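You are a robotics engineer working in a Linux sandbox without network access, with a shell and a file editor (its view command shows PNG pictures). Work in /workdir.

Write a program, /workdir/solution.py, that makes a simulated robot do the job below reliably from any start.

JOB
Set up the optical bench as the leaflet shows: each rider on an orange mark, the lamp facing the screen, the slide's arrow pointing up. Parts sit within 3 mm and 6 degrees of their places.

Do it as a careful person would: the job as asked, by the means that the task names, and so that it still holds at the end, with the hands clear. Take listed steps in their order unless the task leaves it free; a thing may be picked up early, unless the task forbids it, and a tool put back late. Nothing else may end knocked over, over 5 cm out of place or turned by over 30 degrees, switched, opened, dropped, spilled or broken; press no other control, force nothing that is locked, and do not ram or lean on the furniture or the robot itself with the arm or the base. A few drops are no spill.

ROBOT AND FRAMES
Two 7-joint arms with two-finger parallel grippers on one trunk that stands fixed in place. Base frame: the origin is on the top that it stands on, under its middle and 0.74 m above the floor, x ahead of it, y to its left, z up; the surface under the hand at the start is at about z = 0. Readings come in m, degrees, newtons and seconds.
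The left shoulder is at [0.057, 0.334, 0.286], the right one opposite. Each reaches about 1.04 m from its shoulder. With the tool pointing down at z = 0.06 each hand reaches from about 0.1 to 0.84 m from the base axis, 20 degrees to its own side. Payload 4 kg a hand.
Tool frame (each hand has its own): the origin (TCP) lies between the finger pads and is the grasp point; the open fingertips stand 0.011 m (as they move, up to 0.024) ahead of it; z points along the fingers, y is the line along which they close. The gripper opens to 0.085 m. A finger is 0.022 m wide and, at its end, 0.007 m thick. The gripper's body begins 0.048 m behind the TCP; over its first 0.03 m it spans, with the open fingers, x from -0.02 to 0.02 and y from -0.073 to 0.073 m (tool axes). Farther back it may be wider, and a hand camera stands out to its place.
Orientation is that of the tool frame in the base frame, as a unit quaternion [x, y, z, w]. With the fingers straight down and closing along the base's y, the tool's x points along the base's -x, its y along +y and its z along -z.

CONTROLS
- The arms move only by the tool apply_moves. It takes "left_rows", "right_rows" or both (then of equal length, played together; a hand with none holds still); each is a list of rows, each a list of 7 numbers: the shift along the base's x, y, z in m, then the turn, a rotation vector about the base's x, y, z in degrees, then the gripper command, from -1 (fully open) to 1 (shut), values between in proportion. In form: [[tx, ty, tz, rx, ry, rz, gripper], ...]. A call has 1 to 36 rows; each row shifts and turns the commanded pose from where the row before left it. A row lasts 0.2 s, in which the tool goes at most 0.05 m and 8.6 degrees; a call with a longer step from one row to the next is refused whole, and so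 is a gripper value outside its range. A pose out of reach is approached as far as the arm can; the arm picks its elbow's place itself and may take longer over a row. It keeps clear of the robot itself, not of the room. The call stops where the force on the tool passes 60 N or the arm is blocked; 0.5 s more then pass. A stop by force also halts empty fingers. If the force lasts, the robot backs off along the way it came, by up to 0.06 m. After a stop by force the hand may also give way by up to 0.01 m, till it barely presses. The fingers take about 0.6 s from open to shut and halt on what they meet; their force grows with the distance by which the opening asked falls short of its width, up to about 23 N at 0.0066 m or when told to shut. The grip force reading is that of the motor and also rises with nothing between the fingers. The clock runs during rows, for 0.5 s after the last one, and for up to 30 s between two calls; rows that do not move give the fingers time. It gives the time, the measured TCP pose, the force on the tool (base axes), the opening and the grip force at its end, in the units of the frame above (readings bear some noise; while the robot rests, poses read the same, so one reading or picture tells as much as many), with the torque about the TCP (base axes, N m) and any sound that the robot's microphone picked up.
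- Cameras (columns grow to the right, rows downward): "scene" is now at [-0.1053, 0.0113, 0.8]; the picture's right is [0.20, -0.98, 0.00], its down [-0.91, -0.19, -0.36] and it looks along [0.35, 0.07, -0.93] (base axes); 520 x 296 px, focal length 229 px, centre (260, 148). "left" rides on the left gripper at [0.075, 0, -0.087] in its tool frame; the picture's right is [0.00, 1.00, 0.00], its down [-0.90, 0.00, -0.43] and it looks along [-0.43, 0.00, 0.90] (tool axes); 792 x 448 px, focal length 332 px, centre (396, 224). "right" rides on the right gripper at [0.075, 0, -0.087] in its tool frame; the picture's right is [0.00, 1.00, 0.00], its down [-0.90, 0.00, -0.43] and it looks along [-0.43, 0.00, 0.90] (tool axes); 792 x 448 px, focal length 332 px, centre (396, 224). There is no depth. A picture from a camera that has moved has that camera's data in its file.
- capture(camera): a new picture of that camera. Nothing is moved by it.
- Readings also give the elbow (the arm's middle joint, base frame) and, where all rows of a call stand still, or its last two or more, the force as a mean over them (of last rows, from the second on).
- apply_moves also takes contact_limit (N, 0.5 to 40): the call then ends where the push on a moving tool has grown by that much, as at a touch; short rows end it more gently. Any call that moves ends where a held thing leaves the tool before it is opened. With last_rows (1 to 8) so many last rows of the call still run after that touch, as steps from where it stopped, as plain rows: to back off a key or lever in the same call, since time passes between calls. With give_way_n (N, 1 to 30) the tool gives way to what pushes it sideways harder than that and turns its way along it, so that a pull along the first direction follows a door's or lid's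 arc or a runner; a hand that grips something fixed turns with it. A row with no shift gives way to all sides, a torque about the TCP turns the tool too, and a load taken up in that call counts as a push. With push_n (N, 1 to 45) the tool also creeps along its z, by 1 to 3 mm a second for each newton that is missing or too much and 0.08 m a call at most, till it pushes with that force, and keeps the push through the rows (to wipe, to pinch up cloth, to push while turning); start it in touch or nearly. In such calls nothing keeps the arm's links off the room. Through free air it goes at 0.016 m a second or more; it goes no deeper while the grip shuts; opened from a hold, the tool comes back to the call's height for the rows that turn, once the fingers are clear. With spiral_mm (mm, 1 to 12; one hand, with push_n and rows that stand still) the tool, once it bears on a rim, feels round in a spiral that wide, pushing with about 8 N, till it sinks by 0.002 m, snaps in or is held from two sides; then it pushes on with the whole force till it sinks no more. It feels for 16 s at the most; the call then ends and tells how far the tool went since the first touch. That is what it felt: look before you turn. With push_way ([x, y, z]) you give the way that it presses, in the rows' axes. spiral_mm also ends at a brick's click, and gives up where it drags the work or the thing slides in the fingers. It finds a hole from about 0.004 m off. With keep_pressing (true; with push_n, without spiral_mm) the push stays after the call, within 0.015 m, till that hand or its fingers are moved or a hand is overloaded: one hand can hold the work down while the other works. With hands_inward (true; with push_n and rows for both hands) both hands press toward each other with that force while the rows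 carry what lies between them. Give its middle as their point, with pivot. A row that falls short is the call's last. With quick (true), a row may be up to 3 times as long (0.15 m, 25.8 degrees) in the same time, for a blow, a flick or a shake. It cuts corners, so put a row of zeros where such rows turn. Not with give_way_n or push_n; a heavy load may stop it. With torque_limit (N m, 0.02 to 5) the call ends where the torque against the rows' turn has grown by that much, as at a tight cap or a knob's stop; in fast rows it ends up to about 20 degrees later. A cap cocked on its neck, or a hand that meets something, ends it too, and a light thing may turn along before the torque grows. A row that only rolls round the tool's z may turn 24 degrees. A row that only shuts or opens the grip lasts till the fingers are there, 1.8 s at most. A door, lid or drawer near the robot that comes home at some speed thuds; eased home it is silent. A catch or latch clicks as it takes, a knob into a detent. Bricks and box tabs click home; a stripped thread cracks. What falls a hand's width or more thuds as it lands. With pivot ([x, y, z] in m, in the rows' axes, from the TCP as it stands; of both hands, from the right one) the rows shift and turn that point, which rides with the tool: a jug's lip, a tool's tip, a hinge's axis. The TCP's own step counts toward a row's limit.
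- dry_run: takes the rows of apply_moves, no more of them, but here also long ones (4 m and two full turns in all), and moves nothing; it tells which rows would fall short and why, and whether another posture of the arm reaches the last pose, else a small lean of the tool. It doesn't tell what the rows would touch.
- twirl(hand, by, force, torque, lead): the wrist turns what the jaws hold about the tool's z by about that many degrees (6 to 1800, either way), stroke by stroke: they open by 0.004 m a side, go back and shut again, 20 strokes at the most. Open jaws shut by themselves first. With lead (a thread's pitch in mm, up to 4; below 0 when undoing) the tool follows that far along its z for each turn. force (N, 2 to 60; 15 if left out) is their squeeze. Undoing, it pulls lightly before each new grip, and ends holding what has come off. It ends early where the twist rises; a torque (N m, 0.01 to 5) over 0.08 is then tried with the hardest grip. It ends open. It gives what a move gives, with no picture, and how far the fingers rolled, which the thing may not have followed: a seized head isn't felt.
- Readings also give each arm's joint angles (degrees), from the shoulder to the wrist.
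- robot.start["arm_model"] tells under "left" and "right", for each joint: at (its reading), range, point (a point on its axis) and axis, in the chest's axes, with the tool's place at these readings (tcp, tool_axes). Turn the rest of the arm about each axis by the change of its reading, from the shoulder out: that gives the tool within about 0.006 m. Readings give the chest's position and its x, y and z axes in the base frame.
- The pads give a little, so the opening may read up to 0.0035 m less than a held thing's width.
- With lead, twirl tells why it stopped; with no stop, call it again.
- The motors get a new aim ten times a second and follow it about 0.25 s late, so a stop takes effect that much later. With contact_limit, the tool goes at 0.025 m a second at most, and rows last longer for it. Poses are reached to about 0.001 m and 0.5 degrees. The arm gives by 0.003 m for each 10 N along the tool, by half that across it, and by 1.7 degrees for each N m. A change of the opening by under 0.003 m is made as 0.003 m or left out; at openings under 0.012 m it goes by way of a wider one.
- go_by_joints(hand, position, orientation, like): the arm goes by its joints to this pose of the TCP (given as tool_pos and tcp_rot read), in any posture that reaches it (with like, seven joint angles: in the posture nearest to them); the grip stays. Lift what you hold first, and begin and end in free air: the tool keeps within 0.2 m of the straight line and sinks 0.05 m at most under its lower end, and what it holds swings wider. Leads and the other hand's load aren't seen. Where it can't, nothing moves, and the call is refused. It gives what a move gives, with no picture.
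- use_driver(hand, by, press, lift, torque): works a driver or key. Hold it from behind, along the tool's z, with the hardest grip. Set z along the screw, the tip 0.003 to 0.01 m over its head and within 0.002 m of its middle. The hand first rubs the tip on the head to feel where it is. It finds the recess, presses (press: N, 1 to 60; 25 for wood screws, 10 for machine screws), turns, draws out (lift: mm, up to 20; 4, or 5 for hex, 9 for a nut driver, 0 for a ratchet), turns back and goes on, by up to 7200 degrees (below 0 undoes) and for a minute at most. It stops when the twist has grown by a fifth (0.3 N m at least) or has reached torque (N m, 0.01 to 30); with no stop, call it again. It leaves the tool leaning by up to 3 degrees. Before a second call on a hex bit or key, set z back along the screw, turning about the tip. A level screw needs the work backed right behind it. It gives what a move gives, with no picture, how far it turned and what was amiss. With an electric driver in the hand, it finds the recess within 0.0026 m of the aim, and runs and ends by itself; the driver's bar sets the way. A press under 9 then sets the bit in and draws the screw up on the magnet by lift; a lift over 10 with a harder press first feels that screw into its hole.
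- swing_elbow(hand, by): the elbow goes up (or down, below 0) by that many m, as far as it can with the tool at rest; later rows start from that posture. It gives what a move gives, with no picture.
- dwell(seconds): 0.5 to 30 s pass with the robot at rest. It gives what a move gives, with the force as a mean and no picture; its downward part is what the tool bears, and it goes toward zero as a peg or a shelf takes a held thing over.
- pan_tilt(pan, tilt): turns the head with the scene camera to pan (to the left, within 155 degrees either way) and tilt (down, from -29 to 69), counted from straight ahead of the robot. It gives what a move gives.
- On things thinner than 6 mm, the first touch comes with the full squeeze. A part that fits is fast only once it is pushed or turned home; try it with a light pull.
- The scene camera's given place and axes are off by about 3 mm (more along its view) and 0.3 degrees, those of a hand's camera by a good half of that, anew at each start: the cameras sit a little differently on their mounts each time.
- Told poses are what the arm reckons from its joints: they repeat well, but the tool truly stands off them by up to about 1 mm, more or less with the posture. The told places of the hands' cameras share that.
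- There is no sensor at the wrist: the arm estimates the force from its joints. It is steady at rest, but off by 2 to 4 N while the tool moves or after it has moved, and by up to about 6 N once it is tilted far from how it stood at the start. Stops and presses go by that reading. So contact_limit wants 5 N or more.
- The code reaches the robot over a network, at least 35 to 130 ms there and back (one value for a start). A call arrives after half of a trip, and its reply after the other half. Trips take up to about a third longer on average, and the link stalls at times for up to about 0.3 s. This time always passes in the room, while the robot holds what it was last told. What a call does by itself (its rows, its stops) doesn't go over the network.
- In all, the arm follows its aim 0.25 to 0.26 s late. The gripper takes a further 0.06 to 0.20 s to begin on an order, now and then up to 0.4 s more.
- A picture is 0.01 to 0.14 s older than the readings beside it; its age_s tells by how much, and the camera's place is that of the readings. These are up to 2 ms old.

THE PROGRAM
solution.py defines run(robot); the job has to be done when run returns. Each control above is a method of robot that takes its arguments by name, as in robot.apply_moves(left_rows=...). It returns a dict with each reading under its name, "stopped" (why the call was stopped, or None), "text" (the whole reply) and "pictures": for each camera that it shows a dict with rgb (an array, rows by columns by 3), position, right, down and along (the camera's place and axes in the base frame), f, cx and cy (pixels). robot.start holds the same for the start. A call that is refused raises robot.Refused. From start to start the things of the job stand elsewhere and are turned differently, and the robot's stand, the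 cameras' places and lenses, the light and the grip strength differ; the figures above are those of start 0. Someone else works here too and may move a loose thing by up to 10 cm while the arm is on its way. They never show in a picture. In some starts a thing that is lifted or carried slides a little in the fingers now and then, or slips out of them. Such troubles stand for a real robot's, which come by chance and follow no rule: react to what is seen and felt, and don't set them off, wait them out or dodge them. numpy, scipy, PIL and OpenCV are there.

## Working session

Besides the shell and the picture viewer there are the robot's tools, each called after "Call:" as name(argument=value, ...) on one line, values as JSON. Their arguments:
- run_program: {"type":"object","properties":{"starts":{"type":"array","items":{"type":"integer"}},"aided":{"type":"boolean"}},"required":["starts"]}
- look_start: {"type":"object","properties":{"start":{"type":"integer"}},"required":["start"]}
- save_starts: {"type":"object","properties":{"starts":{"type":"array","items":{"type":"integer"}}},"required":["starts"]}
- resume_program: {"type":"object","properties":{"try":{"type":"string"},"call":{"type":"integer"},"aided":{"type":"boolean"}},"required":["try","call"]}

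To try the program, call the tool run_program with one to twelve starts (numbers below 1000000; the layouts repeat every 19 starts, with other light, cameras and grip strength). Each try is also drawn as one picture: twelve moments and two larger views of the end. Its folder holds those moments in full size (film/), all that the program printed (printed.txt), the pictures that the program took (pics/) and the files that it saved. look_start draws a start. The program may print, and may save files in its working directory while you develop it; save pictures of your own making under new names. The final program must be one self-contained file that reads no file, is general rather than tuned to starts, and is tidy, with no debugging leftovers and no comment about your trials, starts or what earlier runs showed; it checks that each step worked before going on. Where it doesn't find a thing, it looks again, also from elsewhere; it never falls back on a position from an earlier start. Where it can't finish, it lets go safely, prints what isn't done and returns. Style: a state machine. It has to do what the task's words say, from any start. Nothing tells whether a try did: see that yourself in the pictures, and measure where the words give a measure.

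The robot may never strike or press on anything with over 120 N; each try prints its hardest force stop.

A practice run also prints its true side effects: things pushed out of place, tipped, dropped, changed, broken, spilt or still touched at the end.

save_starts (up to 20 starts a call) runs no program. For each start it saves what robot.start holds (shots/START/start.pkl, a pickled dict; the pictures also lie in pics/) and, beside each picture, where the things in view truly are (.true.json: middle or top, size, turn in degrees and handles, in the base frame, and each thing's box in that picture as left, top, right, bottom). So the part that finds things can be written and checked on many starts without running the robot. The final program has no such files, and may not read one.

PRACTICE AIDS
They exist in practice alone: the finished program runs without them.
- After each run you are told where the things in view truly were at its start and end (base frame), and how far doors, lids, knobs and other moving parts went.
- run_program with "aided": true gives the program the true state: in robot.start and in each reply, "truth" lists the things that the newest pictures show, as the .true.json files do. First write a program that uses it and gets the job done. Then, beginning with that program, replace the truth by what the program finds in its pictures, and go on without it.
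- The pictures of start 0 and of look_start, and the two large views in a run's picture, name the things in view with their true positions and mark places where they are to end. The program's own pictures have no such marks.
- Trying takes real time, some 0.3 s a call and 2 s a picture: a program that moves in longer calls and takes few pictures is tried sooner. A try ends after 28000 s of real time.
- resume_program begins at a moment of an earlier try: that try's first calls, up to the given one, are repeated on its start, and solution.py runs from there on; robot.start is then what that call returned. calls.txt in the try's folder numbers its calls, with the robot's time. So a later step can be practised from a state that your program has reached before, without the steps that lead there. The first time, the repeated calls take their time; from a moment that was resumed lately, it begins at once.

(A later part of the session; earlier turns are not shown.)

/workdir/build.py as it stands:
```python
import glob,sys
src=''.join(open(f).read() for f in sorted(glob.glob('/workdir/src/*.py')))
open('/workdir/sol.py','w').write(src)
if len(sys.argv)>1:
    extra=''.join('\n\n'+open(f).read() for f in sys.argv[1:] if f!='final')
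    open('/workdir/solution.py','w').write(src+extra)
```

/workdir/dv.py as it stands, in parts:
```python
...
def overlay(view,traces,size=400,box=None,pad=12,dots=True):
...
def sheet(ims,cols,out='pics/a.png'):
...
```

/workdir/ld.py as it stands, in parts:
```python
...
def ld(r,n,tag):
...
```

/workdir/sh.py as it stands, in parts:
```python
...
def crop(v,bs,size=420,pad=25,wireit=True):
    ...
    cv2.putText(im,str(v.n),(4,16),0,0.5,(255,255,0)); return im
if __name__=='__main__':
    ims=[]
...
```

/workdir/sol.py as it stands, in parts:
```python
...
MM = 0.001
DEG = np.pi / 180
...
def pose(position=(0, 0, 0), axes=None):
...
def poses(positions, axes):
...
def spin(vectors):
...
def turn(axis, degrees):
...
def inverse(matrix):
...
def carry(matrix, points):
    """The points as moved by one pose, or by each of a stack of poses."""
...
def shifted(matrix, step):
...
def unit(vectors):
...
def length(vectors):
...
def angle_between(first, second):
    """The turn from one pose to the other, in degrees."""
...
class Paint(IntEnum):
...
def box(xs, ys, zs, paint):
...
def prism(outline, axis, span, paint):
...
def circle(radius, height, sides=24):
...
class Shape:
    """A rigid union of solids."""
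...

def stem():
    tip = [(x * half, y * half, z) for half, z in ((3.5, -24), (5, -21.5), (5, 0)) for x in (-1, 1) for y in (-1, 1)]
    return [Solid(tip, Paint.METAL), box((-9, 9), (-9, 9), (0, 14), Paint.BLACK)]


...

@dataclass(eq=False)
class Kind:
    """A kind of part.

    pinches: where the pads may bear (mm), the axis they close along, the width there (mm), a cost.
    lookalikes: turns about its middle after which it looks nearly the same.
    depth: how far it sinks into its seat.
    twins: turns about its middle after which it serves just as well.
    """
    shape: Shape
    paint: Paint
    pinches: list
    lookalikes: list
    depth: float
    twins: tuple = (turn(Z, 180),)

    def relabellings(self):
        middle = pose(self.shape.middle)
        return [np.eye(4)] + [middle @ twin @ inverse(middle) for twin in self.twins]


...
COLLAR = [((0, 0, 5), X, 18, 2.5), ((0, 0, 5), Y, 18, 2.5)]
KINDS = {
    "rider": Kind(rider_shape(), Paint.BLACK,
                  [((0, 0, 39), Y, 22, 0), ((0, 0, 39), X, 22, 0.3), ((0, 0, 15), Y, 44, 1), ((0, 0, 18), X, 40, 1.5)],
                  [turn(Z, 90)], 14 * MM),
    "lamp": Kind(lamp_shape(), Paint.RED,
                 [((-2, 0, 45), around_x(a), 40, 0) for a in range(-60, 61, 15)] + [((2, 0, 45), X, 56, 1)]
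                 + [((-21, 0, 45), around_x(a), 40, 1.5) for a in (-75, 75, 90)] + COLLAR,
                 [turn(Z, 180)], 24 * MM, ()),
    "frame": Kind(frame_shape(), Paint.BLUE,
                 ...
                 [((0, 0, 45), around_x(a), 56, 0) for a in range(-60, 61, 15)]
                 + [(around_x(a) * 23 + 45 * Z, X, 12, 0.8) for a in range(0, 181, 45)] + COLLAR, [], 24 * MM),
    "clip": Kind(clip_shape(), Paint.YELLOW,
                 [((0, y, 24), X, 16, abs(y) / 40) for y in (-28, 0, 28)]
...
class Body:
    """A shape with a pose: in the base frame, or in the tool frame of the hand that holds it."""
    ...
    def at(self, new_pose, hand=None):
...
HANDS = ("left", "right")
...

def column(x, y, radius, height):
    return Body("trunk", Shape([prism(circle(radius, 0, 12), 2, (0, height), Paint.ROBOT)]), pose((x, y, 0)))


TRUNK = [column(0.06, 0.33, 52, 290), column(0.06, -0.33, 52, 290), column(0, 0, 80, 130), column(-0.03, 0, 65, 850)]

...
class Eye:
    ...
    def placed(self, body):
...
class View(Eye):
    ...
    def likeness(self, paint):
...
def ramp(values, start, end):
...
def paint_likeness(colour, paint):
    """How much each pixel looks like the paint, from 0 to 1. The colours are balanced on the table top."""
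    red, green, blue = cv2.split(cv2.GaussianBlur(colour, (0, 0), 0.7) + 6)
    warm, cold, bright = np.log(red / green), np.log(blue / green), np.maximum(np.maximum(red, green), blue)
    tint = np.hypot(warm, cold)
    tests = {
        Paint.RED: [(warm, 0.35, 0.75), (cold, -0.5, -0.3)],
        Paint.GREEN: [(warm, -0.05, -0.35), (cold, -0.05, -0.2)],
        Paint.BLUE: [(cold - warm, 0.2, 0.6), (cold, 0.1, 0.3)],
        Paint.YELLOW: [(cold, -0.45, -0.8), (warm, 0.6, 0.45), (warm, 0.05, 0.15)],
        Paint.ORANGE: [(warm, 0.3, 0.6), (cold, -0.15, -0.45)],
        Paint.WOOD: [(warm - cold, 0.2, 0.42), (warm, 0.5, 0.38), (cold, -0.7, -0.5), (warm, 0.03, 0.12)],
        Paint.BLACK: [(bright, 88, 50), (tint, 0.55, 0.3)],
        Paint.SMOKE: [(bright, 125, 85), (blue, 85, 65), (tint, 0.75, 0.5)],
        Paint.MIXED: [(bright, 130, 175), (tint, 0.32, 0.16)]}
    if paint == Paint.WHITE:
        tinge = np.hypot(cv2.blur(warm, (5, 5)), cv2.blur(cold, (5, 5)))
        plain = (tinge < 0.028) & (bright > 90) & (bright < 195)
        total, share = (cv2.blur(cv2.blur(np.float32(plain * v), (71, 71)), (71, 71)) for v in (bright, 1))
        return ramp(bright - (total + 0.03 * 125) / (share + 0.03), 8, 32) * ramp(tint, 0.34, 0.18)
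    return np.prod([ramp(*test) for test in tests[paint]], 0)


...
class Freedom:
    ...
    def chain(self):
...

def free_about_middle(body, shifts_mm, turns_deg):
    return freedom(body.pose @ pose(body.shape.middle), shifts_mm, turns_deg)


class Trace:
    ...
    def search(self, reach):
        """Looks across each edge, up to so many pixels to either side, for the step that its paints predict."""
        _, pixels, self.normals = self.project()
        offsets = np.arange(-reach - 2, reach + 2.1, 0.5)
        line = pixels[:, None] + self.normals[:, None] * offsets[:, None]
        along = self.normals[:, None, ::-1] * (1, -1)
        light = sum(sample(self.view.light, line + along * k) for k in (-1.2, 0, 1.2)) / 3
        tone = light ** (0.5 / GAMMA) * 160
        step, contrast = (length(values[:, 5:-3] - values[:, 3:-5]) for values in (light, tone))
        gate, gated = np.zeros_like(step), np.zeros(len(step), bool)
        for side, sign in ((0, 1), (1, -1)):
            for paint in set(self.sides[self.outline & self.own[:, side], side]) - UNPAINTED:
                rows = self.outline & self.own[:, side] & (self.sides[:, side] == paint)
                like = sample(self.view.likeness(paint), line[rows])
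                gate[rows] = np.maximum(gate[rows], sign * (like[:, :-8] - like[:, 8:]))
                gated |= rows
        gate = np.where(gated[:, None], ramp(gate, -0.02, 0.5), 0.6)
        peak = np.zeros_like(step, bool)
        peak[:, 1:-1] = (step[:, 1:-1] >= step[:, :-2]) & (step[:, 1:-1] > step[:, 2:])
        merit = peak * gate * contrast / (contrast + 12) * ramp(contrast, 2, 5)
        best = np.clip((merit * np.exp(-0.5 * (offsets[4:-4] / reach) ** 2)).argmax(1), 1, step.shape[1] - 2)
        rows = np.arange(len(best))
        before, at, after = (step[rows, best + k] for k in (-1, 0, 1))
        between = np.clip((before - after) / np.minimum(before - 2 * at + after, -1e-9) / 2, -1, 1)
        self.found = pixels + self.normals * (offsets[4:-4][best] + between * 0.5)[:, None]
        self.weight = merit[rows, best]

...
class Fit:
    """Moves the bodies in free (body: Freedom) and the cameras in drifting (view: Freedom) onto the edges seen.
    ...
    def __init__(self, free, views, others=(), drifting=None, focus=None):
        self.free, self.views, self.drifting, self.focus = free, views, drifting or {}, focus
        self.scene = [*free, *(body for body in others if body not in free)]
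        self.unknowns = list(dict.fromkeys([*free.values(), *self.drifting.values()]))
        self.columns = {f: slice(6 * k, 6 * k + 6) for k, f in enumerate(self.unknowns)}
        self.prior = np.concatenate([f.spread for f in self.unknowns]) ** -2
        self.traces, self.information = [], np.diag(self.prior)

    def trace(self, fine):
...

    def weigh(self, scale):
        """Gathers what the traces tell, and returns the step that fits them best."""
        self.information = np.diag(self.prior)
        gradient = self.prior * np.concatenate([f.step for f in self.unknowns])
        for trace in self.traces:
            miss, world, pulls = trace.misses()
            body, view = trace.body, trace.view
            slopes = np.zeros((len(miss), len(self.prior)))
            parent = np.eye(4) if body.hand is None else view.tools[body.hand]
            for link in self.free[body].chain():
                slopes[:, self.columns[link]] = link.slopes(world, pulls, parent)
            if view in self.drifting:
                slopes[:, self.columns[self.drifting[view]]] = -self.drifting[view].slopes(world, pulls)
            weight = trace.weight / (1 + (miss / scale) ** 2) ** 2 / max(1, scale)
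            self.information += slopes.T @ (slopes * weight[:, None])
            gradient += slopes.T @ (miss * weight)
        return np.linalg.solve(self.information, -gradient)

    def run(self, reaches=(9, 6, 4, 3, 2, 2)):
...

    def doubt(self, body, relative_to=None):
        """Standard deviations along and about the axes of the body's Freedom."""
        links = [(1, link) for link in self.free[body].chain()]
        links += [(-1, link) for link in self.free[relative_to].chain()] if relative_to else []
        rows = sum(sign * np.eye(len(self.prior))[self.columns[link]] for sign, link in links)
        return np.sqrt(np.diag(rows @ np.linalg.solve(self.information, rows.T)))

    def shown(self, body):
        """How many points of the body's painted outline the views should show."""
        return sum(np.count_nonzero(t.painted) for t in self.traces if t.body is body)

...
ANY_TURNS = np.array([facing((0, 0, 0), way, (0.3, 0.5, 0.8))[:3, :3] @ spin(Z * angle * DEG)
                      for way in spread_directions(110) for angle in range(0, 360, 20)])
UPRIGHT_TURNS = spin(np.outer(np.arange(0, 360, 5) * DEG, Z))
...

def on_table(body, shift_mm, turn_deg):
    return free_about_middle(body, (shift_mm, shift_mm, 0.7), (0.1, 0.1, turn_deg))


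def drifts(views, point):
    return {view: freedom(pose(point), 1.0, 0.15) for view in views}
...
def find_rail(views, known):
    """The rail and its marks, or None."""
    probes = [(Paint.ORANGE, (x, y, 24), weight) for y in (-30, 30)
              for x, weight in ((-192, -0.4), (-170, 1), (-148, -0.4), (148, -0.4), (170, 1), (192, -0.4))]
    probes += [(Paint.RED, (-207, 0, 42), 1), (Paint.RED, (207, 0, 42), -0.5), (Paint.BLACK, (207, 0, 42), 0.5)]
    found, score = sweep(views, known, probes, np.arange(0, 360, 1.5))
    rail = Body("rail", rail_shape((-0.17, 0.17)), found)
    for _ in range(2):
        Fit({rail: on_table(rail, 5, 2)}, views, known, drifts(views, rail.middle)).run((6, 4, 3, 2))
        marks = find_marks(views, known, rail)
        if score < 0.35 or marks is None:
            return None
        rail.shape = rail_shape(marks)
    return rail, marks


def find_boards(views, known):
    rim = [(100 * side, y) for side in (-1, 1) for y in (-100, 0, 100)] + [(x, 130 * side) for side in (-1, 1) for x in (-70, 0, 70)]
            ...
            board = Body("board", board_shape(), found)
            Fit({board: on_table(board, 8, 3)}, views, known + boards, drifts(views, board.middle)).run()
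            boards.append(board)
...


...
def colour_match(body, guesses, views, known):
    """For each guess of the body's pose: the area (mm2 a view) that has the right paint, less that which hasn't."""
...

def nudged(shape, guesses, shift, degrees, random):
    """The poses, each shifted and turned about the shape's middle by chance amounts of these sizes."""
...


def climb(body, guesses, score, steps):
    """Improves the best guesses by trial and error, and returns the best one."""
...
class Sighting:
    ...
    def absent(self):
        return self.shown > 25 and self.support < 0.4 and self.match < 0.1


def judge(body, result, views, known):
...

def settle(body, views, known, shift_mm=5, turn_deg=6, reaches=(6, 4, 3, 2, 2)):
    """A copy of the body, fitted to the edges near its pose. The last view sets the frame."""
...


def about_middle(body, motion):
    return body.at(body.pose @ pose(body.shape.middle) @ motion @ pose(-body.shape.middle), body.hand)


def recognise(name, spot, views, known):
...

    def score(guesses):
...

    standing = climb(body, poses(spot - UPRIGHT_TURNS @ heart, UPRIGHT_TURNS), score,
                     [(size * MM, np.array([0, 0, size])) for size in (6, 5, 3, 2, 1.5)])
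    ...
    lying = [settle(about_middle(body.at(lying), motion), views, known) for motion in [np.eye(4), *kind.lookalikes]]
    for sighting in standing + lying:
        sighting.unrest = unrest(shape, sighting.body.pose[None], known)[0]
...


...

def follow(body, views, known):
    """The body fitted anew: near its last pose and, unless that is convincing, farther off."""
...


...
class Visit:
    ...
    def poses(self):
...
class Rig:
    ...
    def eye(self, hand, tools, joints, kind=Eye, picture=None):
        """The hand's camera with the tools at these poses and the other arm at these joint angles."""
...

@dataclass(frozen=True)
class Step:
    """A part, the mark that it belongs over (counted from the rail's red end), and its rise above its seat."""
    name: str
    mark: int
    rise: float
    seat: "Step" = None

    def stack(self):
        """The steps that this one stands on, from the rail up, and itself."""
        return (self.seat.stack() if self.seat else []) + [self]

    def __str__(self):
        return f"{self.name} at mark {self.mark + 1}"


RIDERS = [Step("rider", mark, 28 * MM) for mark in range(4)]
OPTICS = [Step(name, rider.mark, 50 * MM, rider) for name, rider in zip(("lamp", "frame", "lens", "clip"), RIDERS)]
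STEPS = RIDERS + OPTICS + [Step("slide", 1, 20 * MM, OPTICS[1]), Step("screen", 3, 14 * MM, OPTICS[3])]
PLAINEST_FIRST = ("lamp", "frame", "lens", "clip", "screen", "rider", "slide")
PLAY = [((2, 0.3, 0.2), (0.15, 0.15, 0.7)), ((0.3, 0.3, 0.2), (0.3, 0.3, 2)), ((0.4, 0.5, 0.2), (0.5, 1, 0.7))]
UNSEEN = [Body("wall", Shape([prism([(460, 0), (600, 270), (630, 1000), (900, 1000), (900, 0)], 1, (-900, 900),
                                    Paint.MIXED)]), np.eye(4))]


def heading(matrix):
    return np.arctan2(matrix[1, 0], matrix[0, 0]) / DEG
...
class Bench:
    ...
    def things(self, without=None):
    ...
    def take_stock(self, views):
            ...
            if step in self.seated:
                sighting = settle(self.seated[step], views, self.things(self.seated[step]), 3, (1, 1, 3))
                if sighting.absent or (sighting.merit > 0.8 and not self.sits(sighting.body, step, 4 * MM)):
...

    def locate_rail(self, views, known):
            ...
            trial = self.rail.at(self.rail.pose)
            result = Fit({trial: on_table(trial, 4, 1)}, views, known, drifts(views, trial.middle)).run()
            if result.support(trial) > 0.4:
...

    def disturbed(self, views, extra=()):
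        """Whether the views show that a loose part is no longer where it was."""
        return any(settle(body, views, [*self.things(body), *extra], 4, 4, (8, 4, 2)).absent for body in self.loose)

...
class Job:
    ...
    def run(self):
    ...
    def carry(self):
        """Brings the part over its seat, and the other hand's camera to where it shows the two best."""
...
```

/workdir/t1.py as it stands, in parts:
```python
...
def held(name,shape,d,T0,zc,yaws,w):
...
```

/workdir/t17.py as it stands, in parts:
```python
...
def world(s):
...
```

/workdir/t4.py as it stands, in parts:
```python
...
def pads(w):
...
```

```bash
cd /workdir && cp -r src src_010 && python - <<'EOF'
import re
def sub(f,a,b,n=1):
    s=open(f).read(); assert s.count(a)>=1,(f,a); assert n!=1 or s.count(a)==1,(f,a,s.count(a)); open(f,'w').write(s.replace(a,b))
V='src/c_vision.py'
sub(V,'''def free_about_middle(body, shifts_mm, turns_deg):
    return freedom(body.pose @ pose(body.shape.middle), shifts_mm, turns_deg)
''','''@dataclass(frozen=True)
class Leeway:
    """How a body tends to move: shifts (mm) and turns (degrees) in its parent's axes, and a roll about its round."""
    shifts: tuple
    turns: tuple
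    roll: float = 0

    def freedom(self, body, size):
        free = freedom(pose(body.middle), np.multiply(self.shifts, size), np.multiply(self.turns, size))
        return freedom(body.pose @ BEAM, 0.01, (self.roll * size, 0.01, 0.01), free) if self.roll else free

    def nudged(self, shape, guesses, size, random):
        """The poses, each moved by a chance amount."""
        shifts, turns, rolls = random.normal(size=(3, len(guesses), 3)) * size
        guesses = guesses @ poses(BEAM[:3, 3], spin(rolls * X * self.roll * DEG)) @ inverse(BEAM)
        axes = spin(turns * self.turns * DEG) @ guesses[:, :3, :3]
        return poses(carry(guesses, [shape.middle])[:, 0] + shifts * self.shifts * MM - axes @ shape.middle, axes)


ANYHOW = Leeway((1, 1, 1), (1.7, 1.7, 1.7))
STANDING = Leeway((1, 1, 1), (0.1, 0.1, 1.2))
RESTING = Leeway((1, 1, 0.4), (0.25, 0.25, 1.2))
FLAT_ON_TABLE = Leeway((1, 1, 0.12), (0.02, 0.02, 0.35))
PINCHED = Leeway((1, 0.15, 1), (0.1, 1.2, 0.1))
ROLLING = Leeway((1, 0.15, 1), (0.1, 1.2, 0.1), 2)
''')
sub(V,'''        gate = np.where(gated[:, None], ramp(gate, -0.02, 0.5), 0.6)
''','''        pale = (self.own & (self.sides == Paint.WHITE)).any(1)
        gate = np.where(gated[:, None], np.maximum(ramp(gate, -0.02, 0.5), 0.55 * pale[:, None]), 0.6)
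''')
sub(V,'''        self.unknowns = list(dict.fromkeys([*free.values(), *self.drifting.values()]))
''','''        self.unknowns = list(dict.fromkeys(link for f in [*free.values(), *self.drifting.values()] for link in f.chain()))
''')
sub(V,'''    def weigh(self, scale):''','''    def slopes(self, body, view, points, pulls):
        """How far each of the body's points moves along its pull, for a unit step of each unknown."""
        slopes, parent = np.zeros((len(points), len(self.prior))), view.tools.get(body.hand, np.eye(4))
        for link in self.free[body].chain():
            slopes[:, self.columns[link]] = link.slopes(points, pulls, parent)
        return slopes

    def weigh(self, scale):''')
sub(V,'''            body, view = trace.body, trace.view
            slopes = np.zeros((len(miss), len(self.prior)))
            parent = np.eye(4) if body.hand is None else view.tools[body.hand]
            for link in self.free[body].chain():
                slopes[:, self.columns[link]] = link.slopes(world, pulls, parent)
            if view in self.drifting:
                slopes[:, self.columns[self.drifting[view]]] = -self.drifting[view].slopes(world, pulls)
''','''            slopes, drift = self.slopes(trace.body, trace.view, world, pulls), self.drifting.get(trace.view)
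            if drift:
                slopes[:, self.columns[drift]] = -drift.slopes(world, pulls)
''')
s=open(V).read(); a=s.index('    def doubt('); b=s.index('    def shown(')
s=s[:a]+'''    def doubt(self, body, seat):
        """How uncertain it is, level, where the body's lowest corners are against the seat."""
        view, corners = self.views[-1], body.shape.corners
        corners = carry(view.placed(body), corners[corners[:, 2] < body.shape.low[2] + MM])
        points, pulls = np.repeat(corners, 2, 0), np.tile([X, Y], (len(corners), 1))
        rows = self.slopes(body, view, points, pulls) - self.slopes(seat, view, points, pulls)
        return np.sqrt(np.mean(np.sum(rows * np.linalg.solve(self.information, rows.T).T, 1)))

'''+s[b:]
open(V,'w').write(s)

M='src/b_models.py'
sub(M,'''def stem():''','''BEAM = pose((0, 0, 0.045))


def stem():''')
sub(M,'''    twins: turns about its middle after which it serves just as well.
''','''    twins: turns about its middle after which it serves just as well.
    girth: the width of its round about the beam, if it has one.
''')
sub(M,'''    twins: tuple = (turn(Z, 180),)
''','''    twins: tuple = (turn(Z, 180),)
    girth: float = 0
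''')
sub(M,"+ [((2, 0, 45), X, 56, 1)]","+ [((2, 0, 45), X, 56, 2.5)]")
sub(M,"[turn(Z, 180)], 24 * MM, ()),","[turn(Z, 180)], 24 * MM, (), 40 * MM),")
sub(M,'''for a in range(0, 181, 45)] + COLLAR, [], 24 * MM),''','''for a in range(0, 181, 45)] + COLLAR,
                 [], 24 * MM, girth=56 * MM),''')
sub(M,'''def column(x, y, radius, height):
    return Body("trunk", Shape([prism(circle(radius, 0, 12), 2, (0, height), Paint.ROBOT)]), pose((x, y, 0)))


TRUNK = [column(0.06, 0.33, 52, 290), column(0.06, -0.33, 52, 290), column(0, 0, 80, 130), column(-0.03, 0, 65, 850)]''',
'''def trunk(padding):
    columns = [(0.06, 0.33, 52, 300), (0.06, -0.33, 52, 300), (0, 0, 80, 130), (-0.03, 0, 65, 850)]
    return [Body("trunk", Shape([prism(circle(radius + padding, 0, 12), 2, (0, height), Paint.ROBOT)]), pose((x, y, 0)))
            for x, y, radius, height in columns]


TRUNK, KEEP_OUT = trunk(0), trunk(11)''')

F='src/d_finding.py'
sub(F,'''def on_table(body, shift_mm, turn_deg):
    return free_about_middle(body, (shift_mm, shift_mm, 0.7), (0.1, 0.1, turn_deg))


''','')
sub(F,"on_table(rail, 5, 2)","FLAT_ON_TABLE.freedom(rail, 5)")
sub(F,"on_table(board, 8, 3)","FLAT_ON_TABLE.freedom(board, 8)")
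s=open(F).read(); a=s.index('def nudged('); b=s.index('@dataclass\nclass Sighting')
s=s[:a]+'''def climb(body, guesses, score, leeway, sizes):
    """Improves the best guesses by trial and error, and returns the body at the best one."""
    random = np.random.default_rng(0)
    guesses = guesses[np.argsort(-score(guesses))[:24]]
    for size in sizes:
        trials = leeway.nudged(body.shape, np.tile(guesses, (288 // len(guesses), 1, 1)), size, random)
        trials = np.concatenate([guesses, trials])
        scores = score(trials).reshape(-1, len(guesses))
        winners = scores.argmax(0) * len(guesses) + np.arange(len(guesses))
        guesses = trials[winners[np.argsort(-scores.max(0))[:max(2, len(guesses) * 2 // 3)]]]
    return body.at(guesses[0], body.hand)


'''+s[b:]
a=s.index('def settle('); b=s.index('def about_middle')
s=s[:a]+'''def settle(body, views, known, leeway, size, reaches=(6, 4, 3, 2, 2)):
    """A copy of the body, fitted to the edges near its pose. The last view sets the frame."""
    body, middle = body.at(body.pose, body.hand), carry(views[-1].placed(body), body.shape.middle)
    result = Fit({body: leeway.freedom(body, size)}, views, known, drifts(views[:-1], middle))
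    return judge(body, result.run(reaches), views, known)


'''+s[b:]
a=s.index('    standing = climb('); b=s.index('    for sighting in standing + lying')
s=s[:a]+'''    standing = climb(body, poses(spot - UPRIGHT_TURNS @ heart, UPRIGHT_TURNS), score, STANDING, (6, 5, 3, 2, 1.5))
    lying = climb(body, poses(spot - ANY_TURNS @ heart, ANY_TURNS), score, ANYHOW, (5, 4, 3, 2, 1.5, 1))
    turns = [np.eye(4), *kind.lookalikes]
    standing = [settle(about_middle(standing, motion), views, known, STANDING, 5) for motion in turns if motion[2, 2] > 0.99]
    lying = [settle(about_middle(lying, motion), views, known, ANYHOW, 4) for motion in turns]
'''+s[b:]
a=s.index('def follow(')
s=s[:a]+'''def follow(body, views, known, leeway, steps=()):
    """The body fitted anew: at its last pose, at these steps from there and, unless that is convincing, farther off."""
    near = settle(body, views, known, leeway, 1.5)
    others = [settle(body.at(shifted(body.pose, step), body.hand), views, known, leeway, 4, (10, 7, 5, 3, 2, 2))
              for step in (0 * Z, *steps)]
    if max(sighting.support for sighting in [near, *others]) < 0.75:
        random, copies = np.random.default_rng(1), np.tile(body.pose, (300, 1, 1))
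        guesses = np.concatenate([leeway.nudged(body.shape, copies, size, random) for size in (3, 6, 12)])
        best = climb(body, guesses, lambda trials: colour_match(body, trials, views, known), leeway, (4, 3, 2, 1.5, 1))
        others += [settle(about_middle(best, motion), views, known, leeway, 4)
                   for motion in [np.eye(4), *KINDS[body.name].lookalikes]]
    far = max(others, key=lambda sighting: sighting.merit * min(1, sighting.shown / (near.shown * 0.8 + 10)))
    return far if far.merit * min(1, far.shown / (near.shown * 0.8 + 10)) > near.merit + 0.05 else near


def squared(held, rolls):
    """The held part, turned about the TCP until its faces, or the axis of its round, lie along the pads."""
    closing = held.pose[1, :3]
    ideal = unit(closing * ((0, 1, 1) if rolls else np.abs(closing) == np.abs(closing).max()))
    return held.at(pose(axes=spin(np.cross(held.pose[:3, :3] @ ideal, Y))) @ held.pose, held.hand)
'''
s=s.replace("return self.shown > 25 and self.support < 0.4 and self.match < 0.1","return self.shown > 25 and self.support < 0.3 and self.match < 0.05")
open(F,'w').write(s)
G='src/g_bench.py'
sub(G,"on_table(trial, 4, 1)","FLAT_ON_TABLE.freedom(trial, 4)")
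sub(G,"self.things(self.seated[step]), 3, (1, 1, 3))","self.things(self.seated[step]), STANDING, 3)")
sub(G,"[*self.things(body), *extra], 4, 4, (8, 4, 2))","self.things(body), RESTING, 4, (8, 4, 2))")
sub(G,"def disturbed(self, views, extra=()):","def disturbed(self, views):")
sub(G,'''UNSEEN = [Body("wall", Shape([prism([(460, 0), (600, 270), (630, 1000), (900, 1000), (900, 0)], 1, (-900, 900),
                                    Paint.MIXED)]), np.eye(4))]''','''UNSEEN = [Body("wall", Shape([prism([(460, 0), (600, 270), (900, 270), (900, 0)], 1, (-900, 900), Paint.MIXED),
                              box((635, 900), (-900, 900), (0, 1200), Paint.MIXED)]), np.eye(4))]''')
EOF
python build.py; cat > t24.py <<'EOF'
from ld import *
import sol
# re-run follow on the dumps of run 010 with the new code
def terr(body,world,truth):
    c=carry(world,body.shape.middle); T=[t for t in truth if t['name'].endswith(body.name)]
    if not T: return ''
    t=min(T,key=lambda t:length(c-t['centre'])); dy=(heading(world)-t['yaw']+(90 if body.name in('slide','screen') else 0)+90)%180-90
    return '[%s yaw %.1f tilt %.1f/%s]'%(np.round((c-t['centre'])/MM,1),dy,np.degrees(np.arccos(min(1,world[2,2]))),t['tilt'])
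if __name__=='__main__':
  for n in map(int,sys.argv[2:]):
    D=ld(sys.argv[1],n,'follow'); b=D['bodies'][0]; vs=D['views']; kn=others(D,[b]); t=time.time()
    if b.hand:
        w=vs[-1].robot[HANDS.index(b.hand)].shape; rolls=b.name in('lamp','lens') and abs(b.pose[1,0])<0.5
        b=squared(b,rolls); lee=ROLLING if rolls else PINCHED; down=-vs[-1].tools[b.hand][2,:3]*(1,0,1); st=[down*5*MM,down*10*MM]
    else: lee,st=RESTING,[]
    s=follow(b,vs,kn,lee,st); t=time.time()-t
    gone=b.at(shifted(b.pose,np.array([0.0,0.03,0] if b.hand else [0.03,0.04,0])),b.hand); g=settle(gone,vs,kn,lee,4,(8,4,2))
    print(n,len(vs),b.name,b.hand,'sup %.2f m %.2f sh %d'%(s.support,s.match,s.shown),np.round((s.body.middle-b.middle)/MM,1),'%.1f'%angle_between(s.body.pose,b.pose),terr(s.body,vs[-1].placed(s.body),D['truth']),'gone %.2f %.2f %d'%(g.support,g.match,g.shown),'%.1fs'%t)
EOF
python t24.py 010 76 224 231 253 266 276 374 400 442 482 505 507 513 518 525 552 681 683 689 695 704 712 717 724
```

```text
76 2 rider right sup 0.93 m 0.27 sh 147 [-0.1  0.   4.7] 0.8 [[ 0.7  1.5 -0.6] yaw 0.3 tilt 0.9/1] gone 0.15 -0.06 180 0.6s
224 1 lamp right sup 0.86 m 0.45 sh 106 [ 1.2  2.7 -2. ] 7.5 [[1.1 1.5 0.1] yaw 0.7 tilt 0.6/2] gone 0.02 -0.30 119 0.4s
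231 2 lamp right sup 0.76 m 0.32 sh 194 [-0.3  8.5  3. ] 20.4 [[-2.7  0.1  1. ] yaw -0.4 tilt 20.3/12] gone 0.10 -0.10 187 1.2s
253 2 lamp left sup 0.61 m 0.02 sh 163 [ 0.1 -0.1 -0.1] 0.3 [[ 1.7 -0.9 -1.2] yaw -0.4 tilt 0.2/0] gone 0.13 -0.03 297 1.0s
266 2 lamp left sup 0.64 m 0.02 sh 210 [-0.   0.2  0.1] 0.1 [[ 1.8 -0.6 -1.4] yaw -1.1 tilt 0.2/1] gone 0.22 -0.02 296 1.1s
276 2 lamp left sup 0.53 m 0.01 sh 251 [-0.5  0.2  1.2] 2.1 [[ 0.4  1.2 -0.8] yaw -0.3 tilt 2.6/3] gone 0.25 -0.01 322 1.0s
374 2 frame right sup 0.93 m 0.36 sh 184 [2.1 0.2 6. ] 1.1 [[-0.5 -1.2 -0.3] yaw -0.2 tilt 1.3/1] gone 0.07 -0.37 225 0.8s
400 1 lens right sup 0.60 m 0.15 sh 136 [-0.9  0.3 -0.1] 0.7 [[-0.9 -0.3 -1.2] yaw 0.0 tilt 0.6/0] gone 0.01 -0.46 117 0.6s
442 1 clip right sup 0.55 m 0.18 sh 106 [ 0.3 -0.3  0.4] 2.0 [[ 0.3  2.2 -1. ] yaw 0.3 tilt 2.2/2] gone 0.00 -0.47 67 0.6s
482 1 slide None sup 0.64 m 0.27 sh 116 [ 0.8  1.4 -3.4] 3.8 [[ 0.8  1.6 -2.6] yaw 0.9 tilt 3.8/0] gone 0.14 -0.26 120 0.3s
505 1 slide None sup 0.41 m 0.16 sh 155 [ 0.5  0.1 -0.1] 0.6 [[0.5 0.1 0.8] yaw 0.4 tilt 0.2/0] gone 0.11 -0.03 120 0.3s
507 2 slide None sup 0.51 m 0.40 sh 183 [ 3.2 -3.9 -7.9] 9.6 [[ 3.4 -3.9 -7.7] yaw -8.1 tilt 3.5/0] gone 0.08 -0.45 244 0.6s
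513 1 slide left sup 0.85 m 0.10 sh 52 [-0.5 -0.5  9.1] 1.9 [[ 1.5  0.5 -8.4] yaw 0.4 tilt 0.9/0] gone 0.00 -0.26 104 0.2s
518 2 slide left sup 0.70 m 0.44 sh 152 [0.5 0.9 0.5] 0.5 [[ 0.9 -0.7  0.4] yaw 0.1 tilt 0.4/0] gone 0.09 0.04 238 0.9s
525 2 slide left sup 0.80 m 0.36 sh 141 [ 0.6  0.1 -0.5] 0.4 [[ 0.9 -1.  -0.1] yaw -0.2 tilt 0.6/1] gone 0.07 -0.31 216 0.5s
552 2 slide left sup 0.85 m 0.26 sh 134 [ 0.4  0.  -0.2] 1.9 [[-0.1 -1.6 -0.2] yaw -0.1 tilt 0.6/1] gone 0.07 -0.43 221 0.5s
681 1 screen None sup 0.98 m 0.23 sh 146 [-0.5 -0.1  0.1] 0.2 [[ 0.9 -0.4 -2. ] yaw 0.2 tilt 0.1/0] gone 0.36 -0.36 88 0.2s
683 2 screen None sup 0.99 m 0.21 sh 269 [ 0.1 -0.1  0. ] 0.0 [[ 1.  -0.4 -0.5] yaw 0.2 tilt 0.3/0] gone 0.29 -0.35 180 0.3s
689 1 screen left sup 0.85 m 0.09 sh 92 [ 0.3 -0.2 -0.6] 0.2 [[0.7 0.9 0.9] yaw -0.4 tilt 0.4/0] gone 0.27 -0.18 88 0.2s
695 2 screen left sup 0.84 m -0.30 sh 169 [-1.5 -0.1  0.4] 2.9 [[ 0.9 -0.9  0.1] yaw -0.3 tilt 2.9/3] gone 0.21 -0.46 192 0.4s
704 2 screen left sup 0.88 m -0.30 sh 168 [-0.1  0.  -0. ] 0.3 [[ 0.6 -1.  -0.3] yaw -0.3 tilt 3.1/3] gone 0.22 -0.45 201 0.5s
712 2 screen left sup 0.91 m -0.43 sh 203 [ 0.9  0.3 -0.4] 1.4 [[ 0.6 -0.6 -0.1] yaw 0.2 tilt 1.7/2] gone 0.31 -0.57 199 0.5s
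717 2 screen left sup 0.88 m -0.37 sh 255 [ 0.2  0.2 -0.3] 0.1 [[ 0.6 -0.6  0. ] yaw 0.3 tilt 1.6/2] gone 0.44 -0.63 254 0.5s
724 2 screen left sup 0.91 m -0.38 sh 180 [-1.2  0.1  0.3] 2.1 [[ 0.4 -0.7 -0.3] yaw 0.3 tilt 1.8/2] gone 0.09 -0.42 197 0.5s
```

```bash
cd /workdir && cat > t25.py <<'EOF'
from sh import *
ims=[]
for n in (505,507,681):
    D=ld('010',n,'follow'); b=D['bodies'][0]; v=D['views'][-1]; kn=others(D,[b])
    r=Fit({b:RESTING.freedom(b,1)},[v],kn).run((4,3,2,2))
    ims+=[crop(v,[b],wireit=False,pad=45),overlay(v,r.traces,420,pad=30)]
    if n==507:
        like=v.likeness(Paint.SMOKE); c=v.colour; v.colour=np.repeat(like[...,None]*255,3,2); ims.append(crop(v,[b],wireit=False,pad=45)); v.colour=c
D=ld('010',231,'follow'); ims+=[crop(D['views'][0],D['bodies'][1:])]
sheet(ims,4)
EOF
python t25.py
```

```text
(no output)
```

View /workdir/pics/a.png

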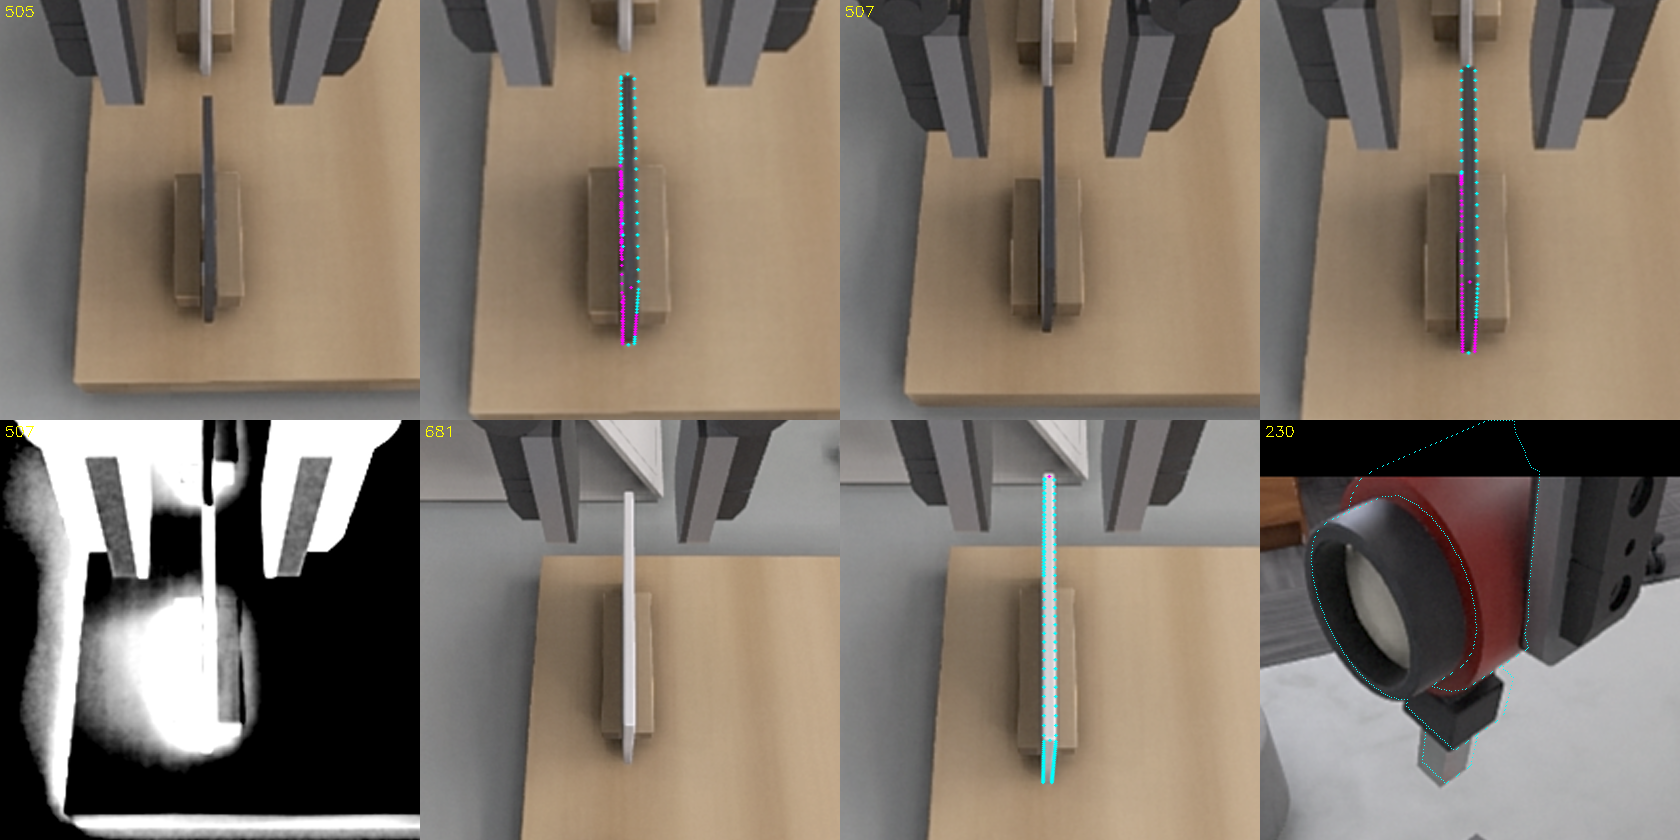

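```bash
cd /workdir && cat > ed.py <<'EOF'
def sub(f,a,b):
    f='/workdir/src/'+{'a':'a_geometry','b':'b_models','c':'c_vision','d':'d_finding','e':'e_planning','f':'f_rig','g':'g_bench','h':'h_job'}[f]+'.py'
    s=open(f).read(); assert s.count(a)==1,(f,a,s.count(a)); open(f,'w').write(s.replace(a,b))
def cut(f,a,b,new):
    f='/workdir/src/'+{'a':'a_geometry','b':'b_models','c':'c_vision','d':'d_finding','e':'e_planning','f':'f_rig','g':'g_bench','h':'h_job'}[f]+'.py'
    s=open(f).read(); assert s.count(a)==1,(f,a,s.count(a)); i=s.index(a); j=s.index(b,i+1) if b else len(s); open(f,'w').write(s[:i]+new+s[j:])
EOF
python - <<'EOF'
from ed import *
sub('c',"Paint.SMOKE: [(bright, 125, 85), (blue, 85, 65), (tint, 0.75, 0.5)],","Paint.SMOKE: [(bright, 125, 85), (blue, 85, 65), (tint, 0.75, 0.5), (warm - cold, 0.42, 0.25)],")
cut('d','def follow(','def squared','''def follow(body, views, known, leeway, steps=()):
    """The body fitted anew: at its last pose unless it fits clearly better at one of these steps from there, or farther off."""
    random, copies = np.random.default_rng(1), np.tile(body.pose, (300, 1, 1))
    guesses = np.concatenate([leeway.nudged(body.shape, copies, size, random) for size in (3, 6, 12)])
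    best = climb(body, guesses, lambda trials: colour_match(body, trials, views, known), leeway, (4, 3, 2, 1.5, 1))
    starts = [body.at(shifted(body.pose, step), body.hand) for step in (0 * Z, *steps)]
    starts += [about_middle(best, motion) for motion in [np.eye(4), *KINDS[body.name].lookalikes]]
    near = settle(body, views, known, leeway, 1.5)
    far = [settle(start, views, known, leeway, 4, (9, 6, 4, 3, 2, 2)) for start in starts]
    merits = [sighting.merit * min(1, sighting.shown / (0.8 * near.shown + 10)) for sighting in far]
    return far[np.argmax(merits)] if max(merits) > near.merit + 0.05 else near


''')
EOF
python build.py; python t24.py 010 76 224 231 253 374 400 442 482 505 507 513 518 525 552 681 683 689 695 717; cat t13.py
```

```text
76 2 rider right sup 0.93 m 0.27 sh 147 [-0.1  0.   4.7] 0.8 [[ 0.7  1.5 -0.6] yaw 0.3 tilt 1.0/1] gone 0.15 -0.06 180 1.1s
224 1 lamp right sup 0.84 m 0.45 sh 107 [ 1.2  2.6 -1.9] 7.2 [[1.2 1.6 0.1] yaw 0.7 tilt 0.4/2] gone 0.02 -0.30 119 0.7s
231 2 lamp right sup 0.76 m 0.33 sh 186 [-0.3  7.9  3.2] 18.9 [[-2.1  0.3  0.7] yaw -0.4 tilt 18.8/12] gone 0.10 -0.10 187 1.0s
253 2 lamp left sup 0.61 m 0.03 sh 155 [ 0.2  0.1 -0.4] 1.1 [[ 2.  -0.9 -1.2] yaw -0.6 tilt 1.0/0] gone 0.13 -0.03 297 0.9s
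374 2 frame right sup 0.93 m 0.36 sh 184 [2.1 0.2 6. ] 1.1 [[-0.5 -1.2 -0.3] yaw -0.2 tilt 1.3/1] gone 0.07 -0.37 225 0.9s
400 1 lens right sup 0.60 m 0.15 sh 136 [-0.9  0.3 -0.1] 0.7 [[-0.9 -0.3 -1.2] yaw 0.0 tilt 0.6/0] gone 0.01 -0.46 117 0.6s
442 1 clip right sup 0.55 m 0.18 sh 106 [ 0.3 -0.3  0.4] 2.0 [[ 0.3  2.2 -1. ] yaw 0.3 tilt 2.1/2] gone 0.00 -0.47 67 0.5s
482 1 slide None sup 0.94 m 0.18 sh 164 [0.8 0.2 0. ] 0.9 [[0.8 0.4 0.8] yaw 0.7 tilt 0.5/0] gone 0.15 -0.28 120 0.3s
505 1 slide None sup 0.91 m 0.12 sh 153 [0.6 0.5 0. ] 0.6 [[0.6 0.5 0.8] yaw 0.4 tilt 0.4/0] gone 0.11 -0.04 120 0.3s
507 2 slide None sup 0.90 m 0.13 sh 196 [0.3 0.  0.1] 0.5 [[0.6 0.  0.3] yaw 0.1 tilt 0.8/0] gone 0.09 -0.30 243 0.5s
513 1 slide left sup 0.80 m 0.02 sh 53 [-0.3 -0.4  0.4] 0.1 [[1.5 0.9 0.3] yaw 0.3 tilt 0.9/0] gone 0.00 -0.26 103 0.3s
518 2 slide left sup 0.70 m 0.41 sh 152 [0.5 0.9 0.5] 0.5 [[ 0.9 -0.7  0.4] yaw 0.1 tilt 0.4/0] gone 0.08 0.04 238 0.8s
525 2 slide left sup 0.80 m 0.26 sh 141 [ 0.6  0.1 -0.5] 0.4 [[ 0.9 -1.  -0.1] yaw -0.2 tilt 0.6/1] gone 0.05 -0.32 216 0.8s
552 2 slide left sup 0.85 m 0.26 sh 134 [ 0.4  0.  -0.2] 1.9 [[-0.1 -1.6 -0.2] yaw -0.1 tilt 0.6/1] gone 0.07 -0.43 221 0.8s
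681 1 screen None sup 0.98 m 0.23 sh 146 [-0.5 -0.1  0.1] 0.2 [[ 0.9 -0.4 -2. ] yaw 0.2 tilt 0.1/0] gone 0.36 -0.36 88 0.3s
683 2 screen None sup 0.99 m 0.21 sh 269 [ 0.1 -0.1  0. ] 0.0 [[ 1.  -0.4 -0.5] yaw 0.2 tilt 0.3/0] gone 0.29 -0.35 180 0.5s
689 1 screen left sup 0.89 m 0.21 sh 81 [-6.  -1.2 31.6] 3.3 [[ -0.5  -5.2 -31.4] yaw -1.5 tilt 3.5/0] gone 0.27 -0.18 88 0.3s
695 2 screen left sup 0.84 m -0.30 sh 169 [-1.5 -0.1  0.4] 2.9 [[ 0.9 -0.9  0.1] yaw -0.3 tilt 2.9/3] gone 0.21 -0.46 192 0.8s
717 2 screen left sup 0.88 m -0.37 sh 255 [ 0.2  0.2 -0.3] 0.1 [[ 0.6 -0.6  0. ] yaw 0.3 tilt 1.6/2] gone 0.44 -0.63 254 0.8s
from t10 import *
import sys
def cviews(s):
    vs,truth=sviews(s)
    for h in HANDS:
        own=[v for v in vs if v.hand==h]; M=camera_mount(own,h,MOUNT)
        for v in own: v.camera=v.camera@inverse(MOUNT)@M
    return vs,truth
def fixed(s): return [Body(n,Shape(so,5*MM),p) for n,so,p in pickle.load(open(f'pics/fix{s}.pkl','rb'))]
if __name__=='__main__':
 for s in map(int,sys.argv[1:]):
    vs,truth=cviews(s); known=fixed(s); t0=time.time(); out=[]; parts=[]
    for name,n in (('lamp',1),('frame',1),('lens',1),('clip',1),('screen',1),('rider',4),('slide',1)):
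        F=find_parts(name,n,vs,known); known+=[f.body for f in F]; parts+=[f.body for f in F]
        if len(F)<n: out.append(f'{name} MISSING')
        for f in F:
            b=f.body; t=min([t for t in truth if t['name'].endswith(name)],key=lambda t:length(b.middle[:2]-t['centre'][:2]))
            e=(b.middle-t['centre'])/MM; tilt=np.degrees(np.arccos(b.pose[2,2])); dy=(np.degrees(np.arctan2(b.pose[1,0],b.pose[0,0]))-t['yaw']+(90 if name in('slide','screen') else 0)+90)%180-90
            if length(e)>4.5 or abs(tilt-t['tilt'])>3 or (abs(dy)>3 and t['tilt']<30) or f.merit<0.85: out.append('%s e%s tilt %.0f/%d dyaw %.0f s%.2f m%.2f'%(name,e.round(),tilt,t['tilt'],dy,f.support,f.match))
    print(s,'%.0fs'%(time.time()-t0),'; '.join(out))
    pickle.dump([(b.name,b.pose) for b in parts],open(f'pics/parts{s}.pkl','wb'))
```

```bash
cd /workdir && cat > t25.py <<'EOF'
from sh import *
ims=[]
D=ld('010',231,'follow'); b=squared(D['bodies'][0],True); vs=D['views']; kn=others(D,[b])
for roll in (0,5,10,15,20,25):
  for dz in (0,5):
    st=b.at(shifted(b.pose@BEAM@turn(X,roll*np.sign(b.pose[1,1]))@inverse(BEAM),Z*dz*MM),b.hand)
    s=settle(st,vs,kn,ROLLING,4,(9,6,4,3,2,2)); print(roll,dz,'%.2f %.2f %d'%(s.support,s.match,s.shown),np.round((s.body.middle-b.middle)/MM,1),'%.1f'%angle_between(s.body.pose,b.pose))
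s=follow(b,vs,kn,ROLLING,[Z*5*MM])
for bb in (s.body,D['bodies'][1]):
    bb=bb.at(bb.pose,bb.hand); r=Fit({bb:ROLLING.freedom(bb,0.01)},vs,kn,drifts(vs[:-1],carry(vs[-1].placed(bb),bb.shape.middle))).run((3,2,2))
    ims+=[overlay(v,r.traces,420,pad=30) for v in vs]
sheet(ims,4)
EOF
python t25.py
```

```text
0 0 0.68 0.29 195 [-0.3 -2.7  4.1] 6.2
0 5 0.68 0.29 197 [-0.3  1.3  4.4] 3.1
5 0 0.82 0.31 202 [-0.1  5.2  4.1] 12.3
5 5 0.73 0.30 187 [-0.2  4.3  4.2] 10.2
10 0 0.82 0.31 202 [-0.1  5.2  4.1] 12.3
10 5 0.81 0.31 201 [-0.2  5.2  4.2] 12.3
15 0 0.82 0.31 202 [-0.1  5.2  4.1] 12.3
15 5 0.81 0.31 201 [-0.2  5.3  4.2] 12.3
20 0 0.77 0.33 183 [-0.3  7.7  3.3] 18.4
20 5 0.81 0.31 201 [-0.2  5.3  4.2] 12.3
25 0 0.77 0.32 191 [-0.3  8.6  2.9] 20.7
25 5 0.76 0.32 189 [-0.3  8.6  3. ] 20.6
```

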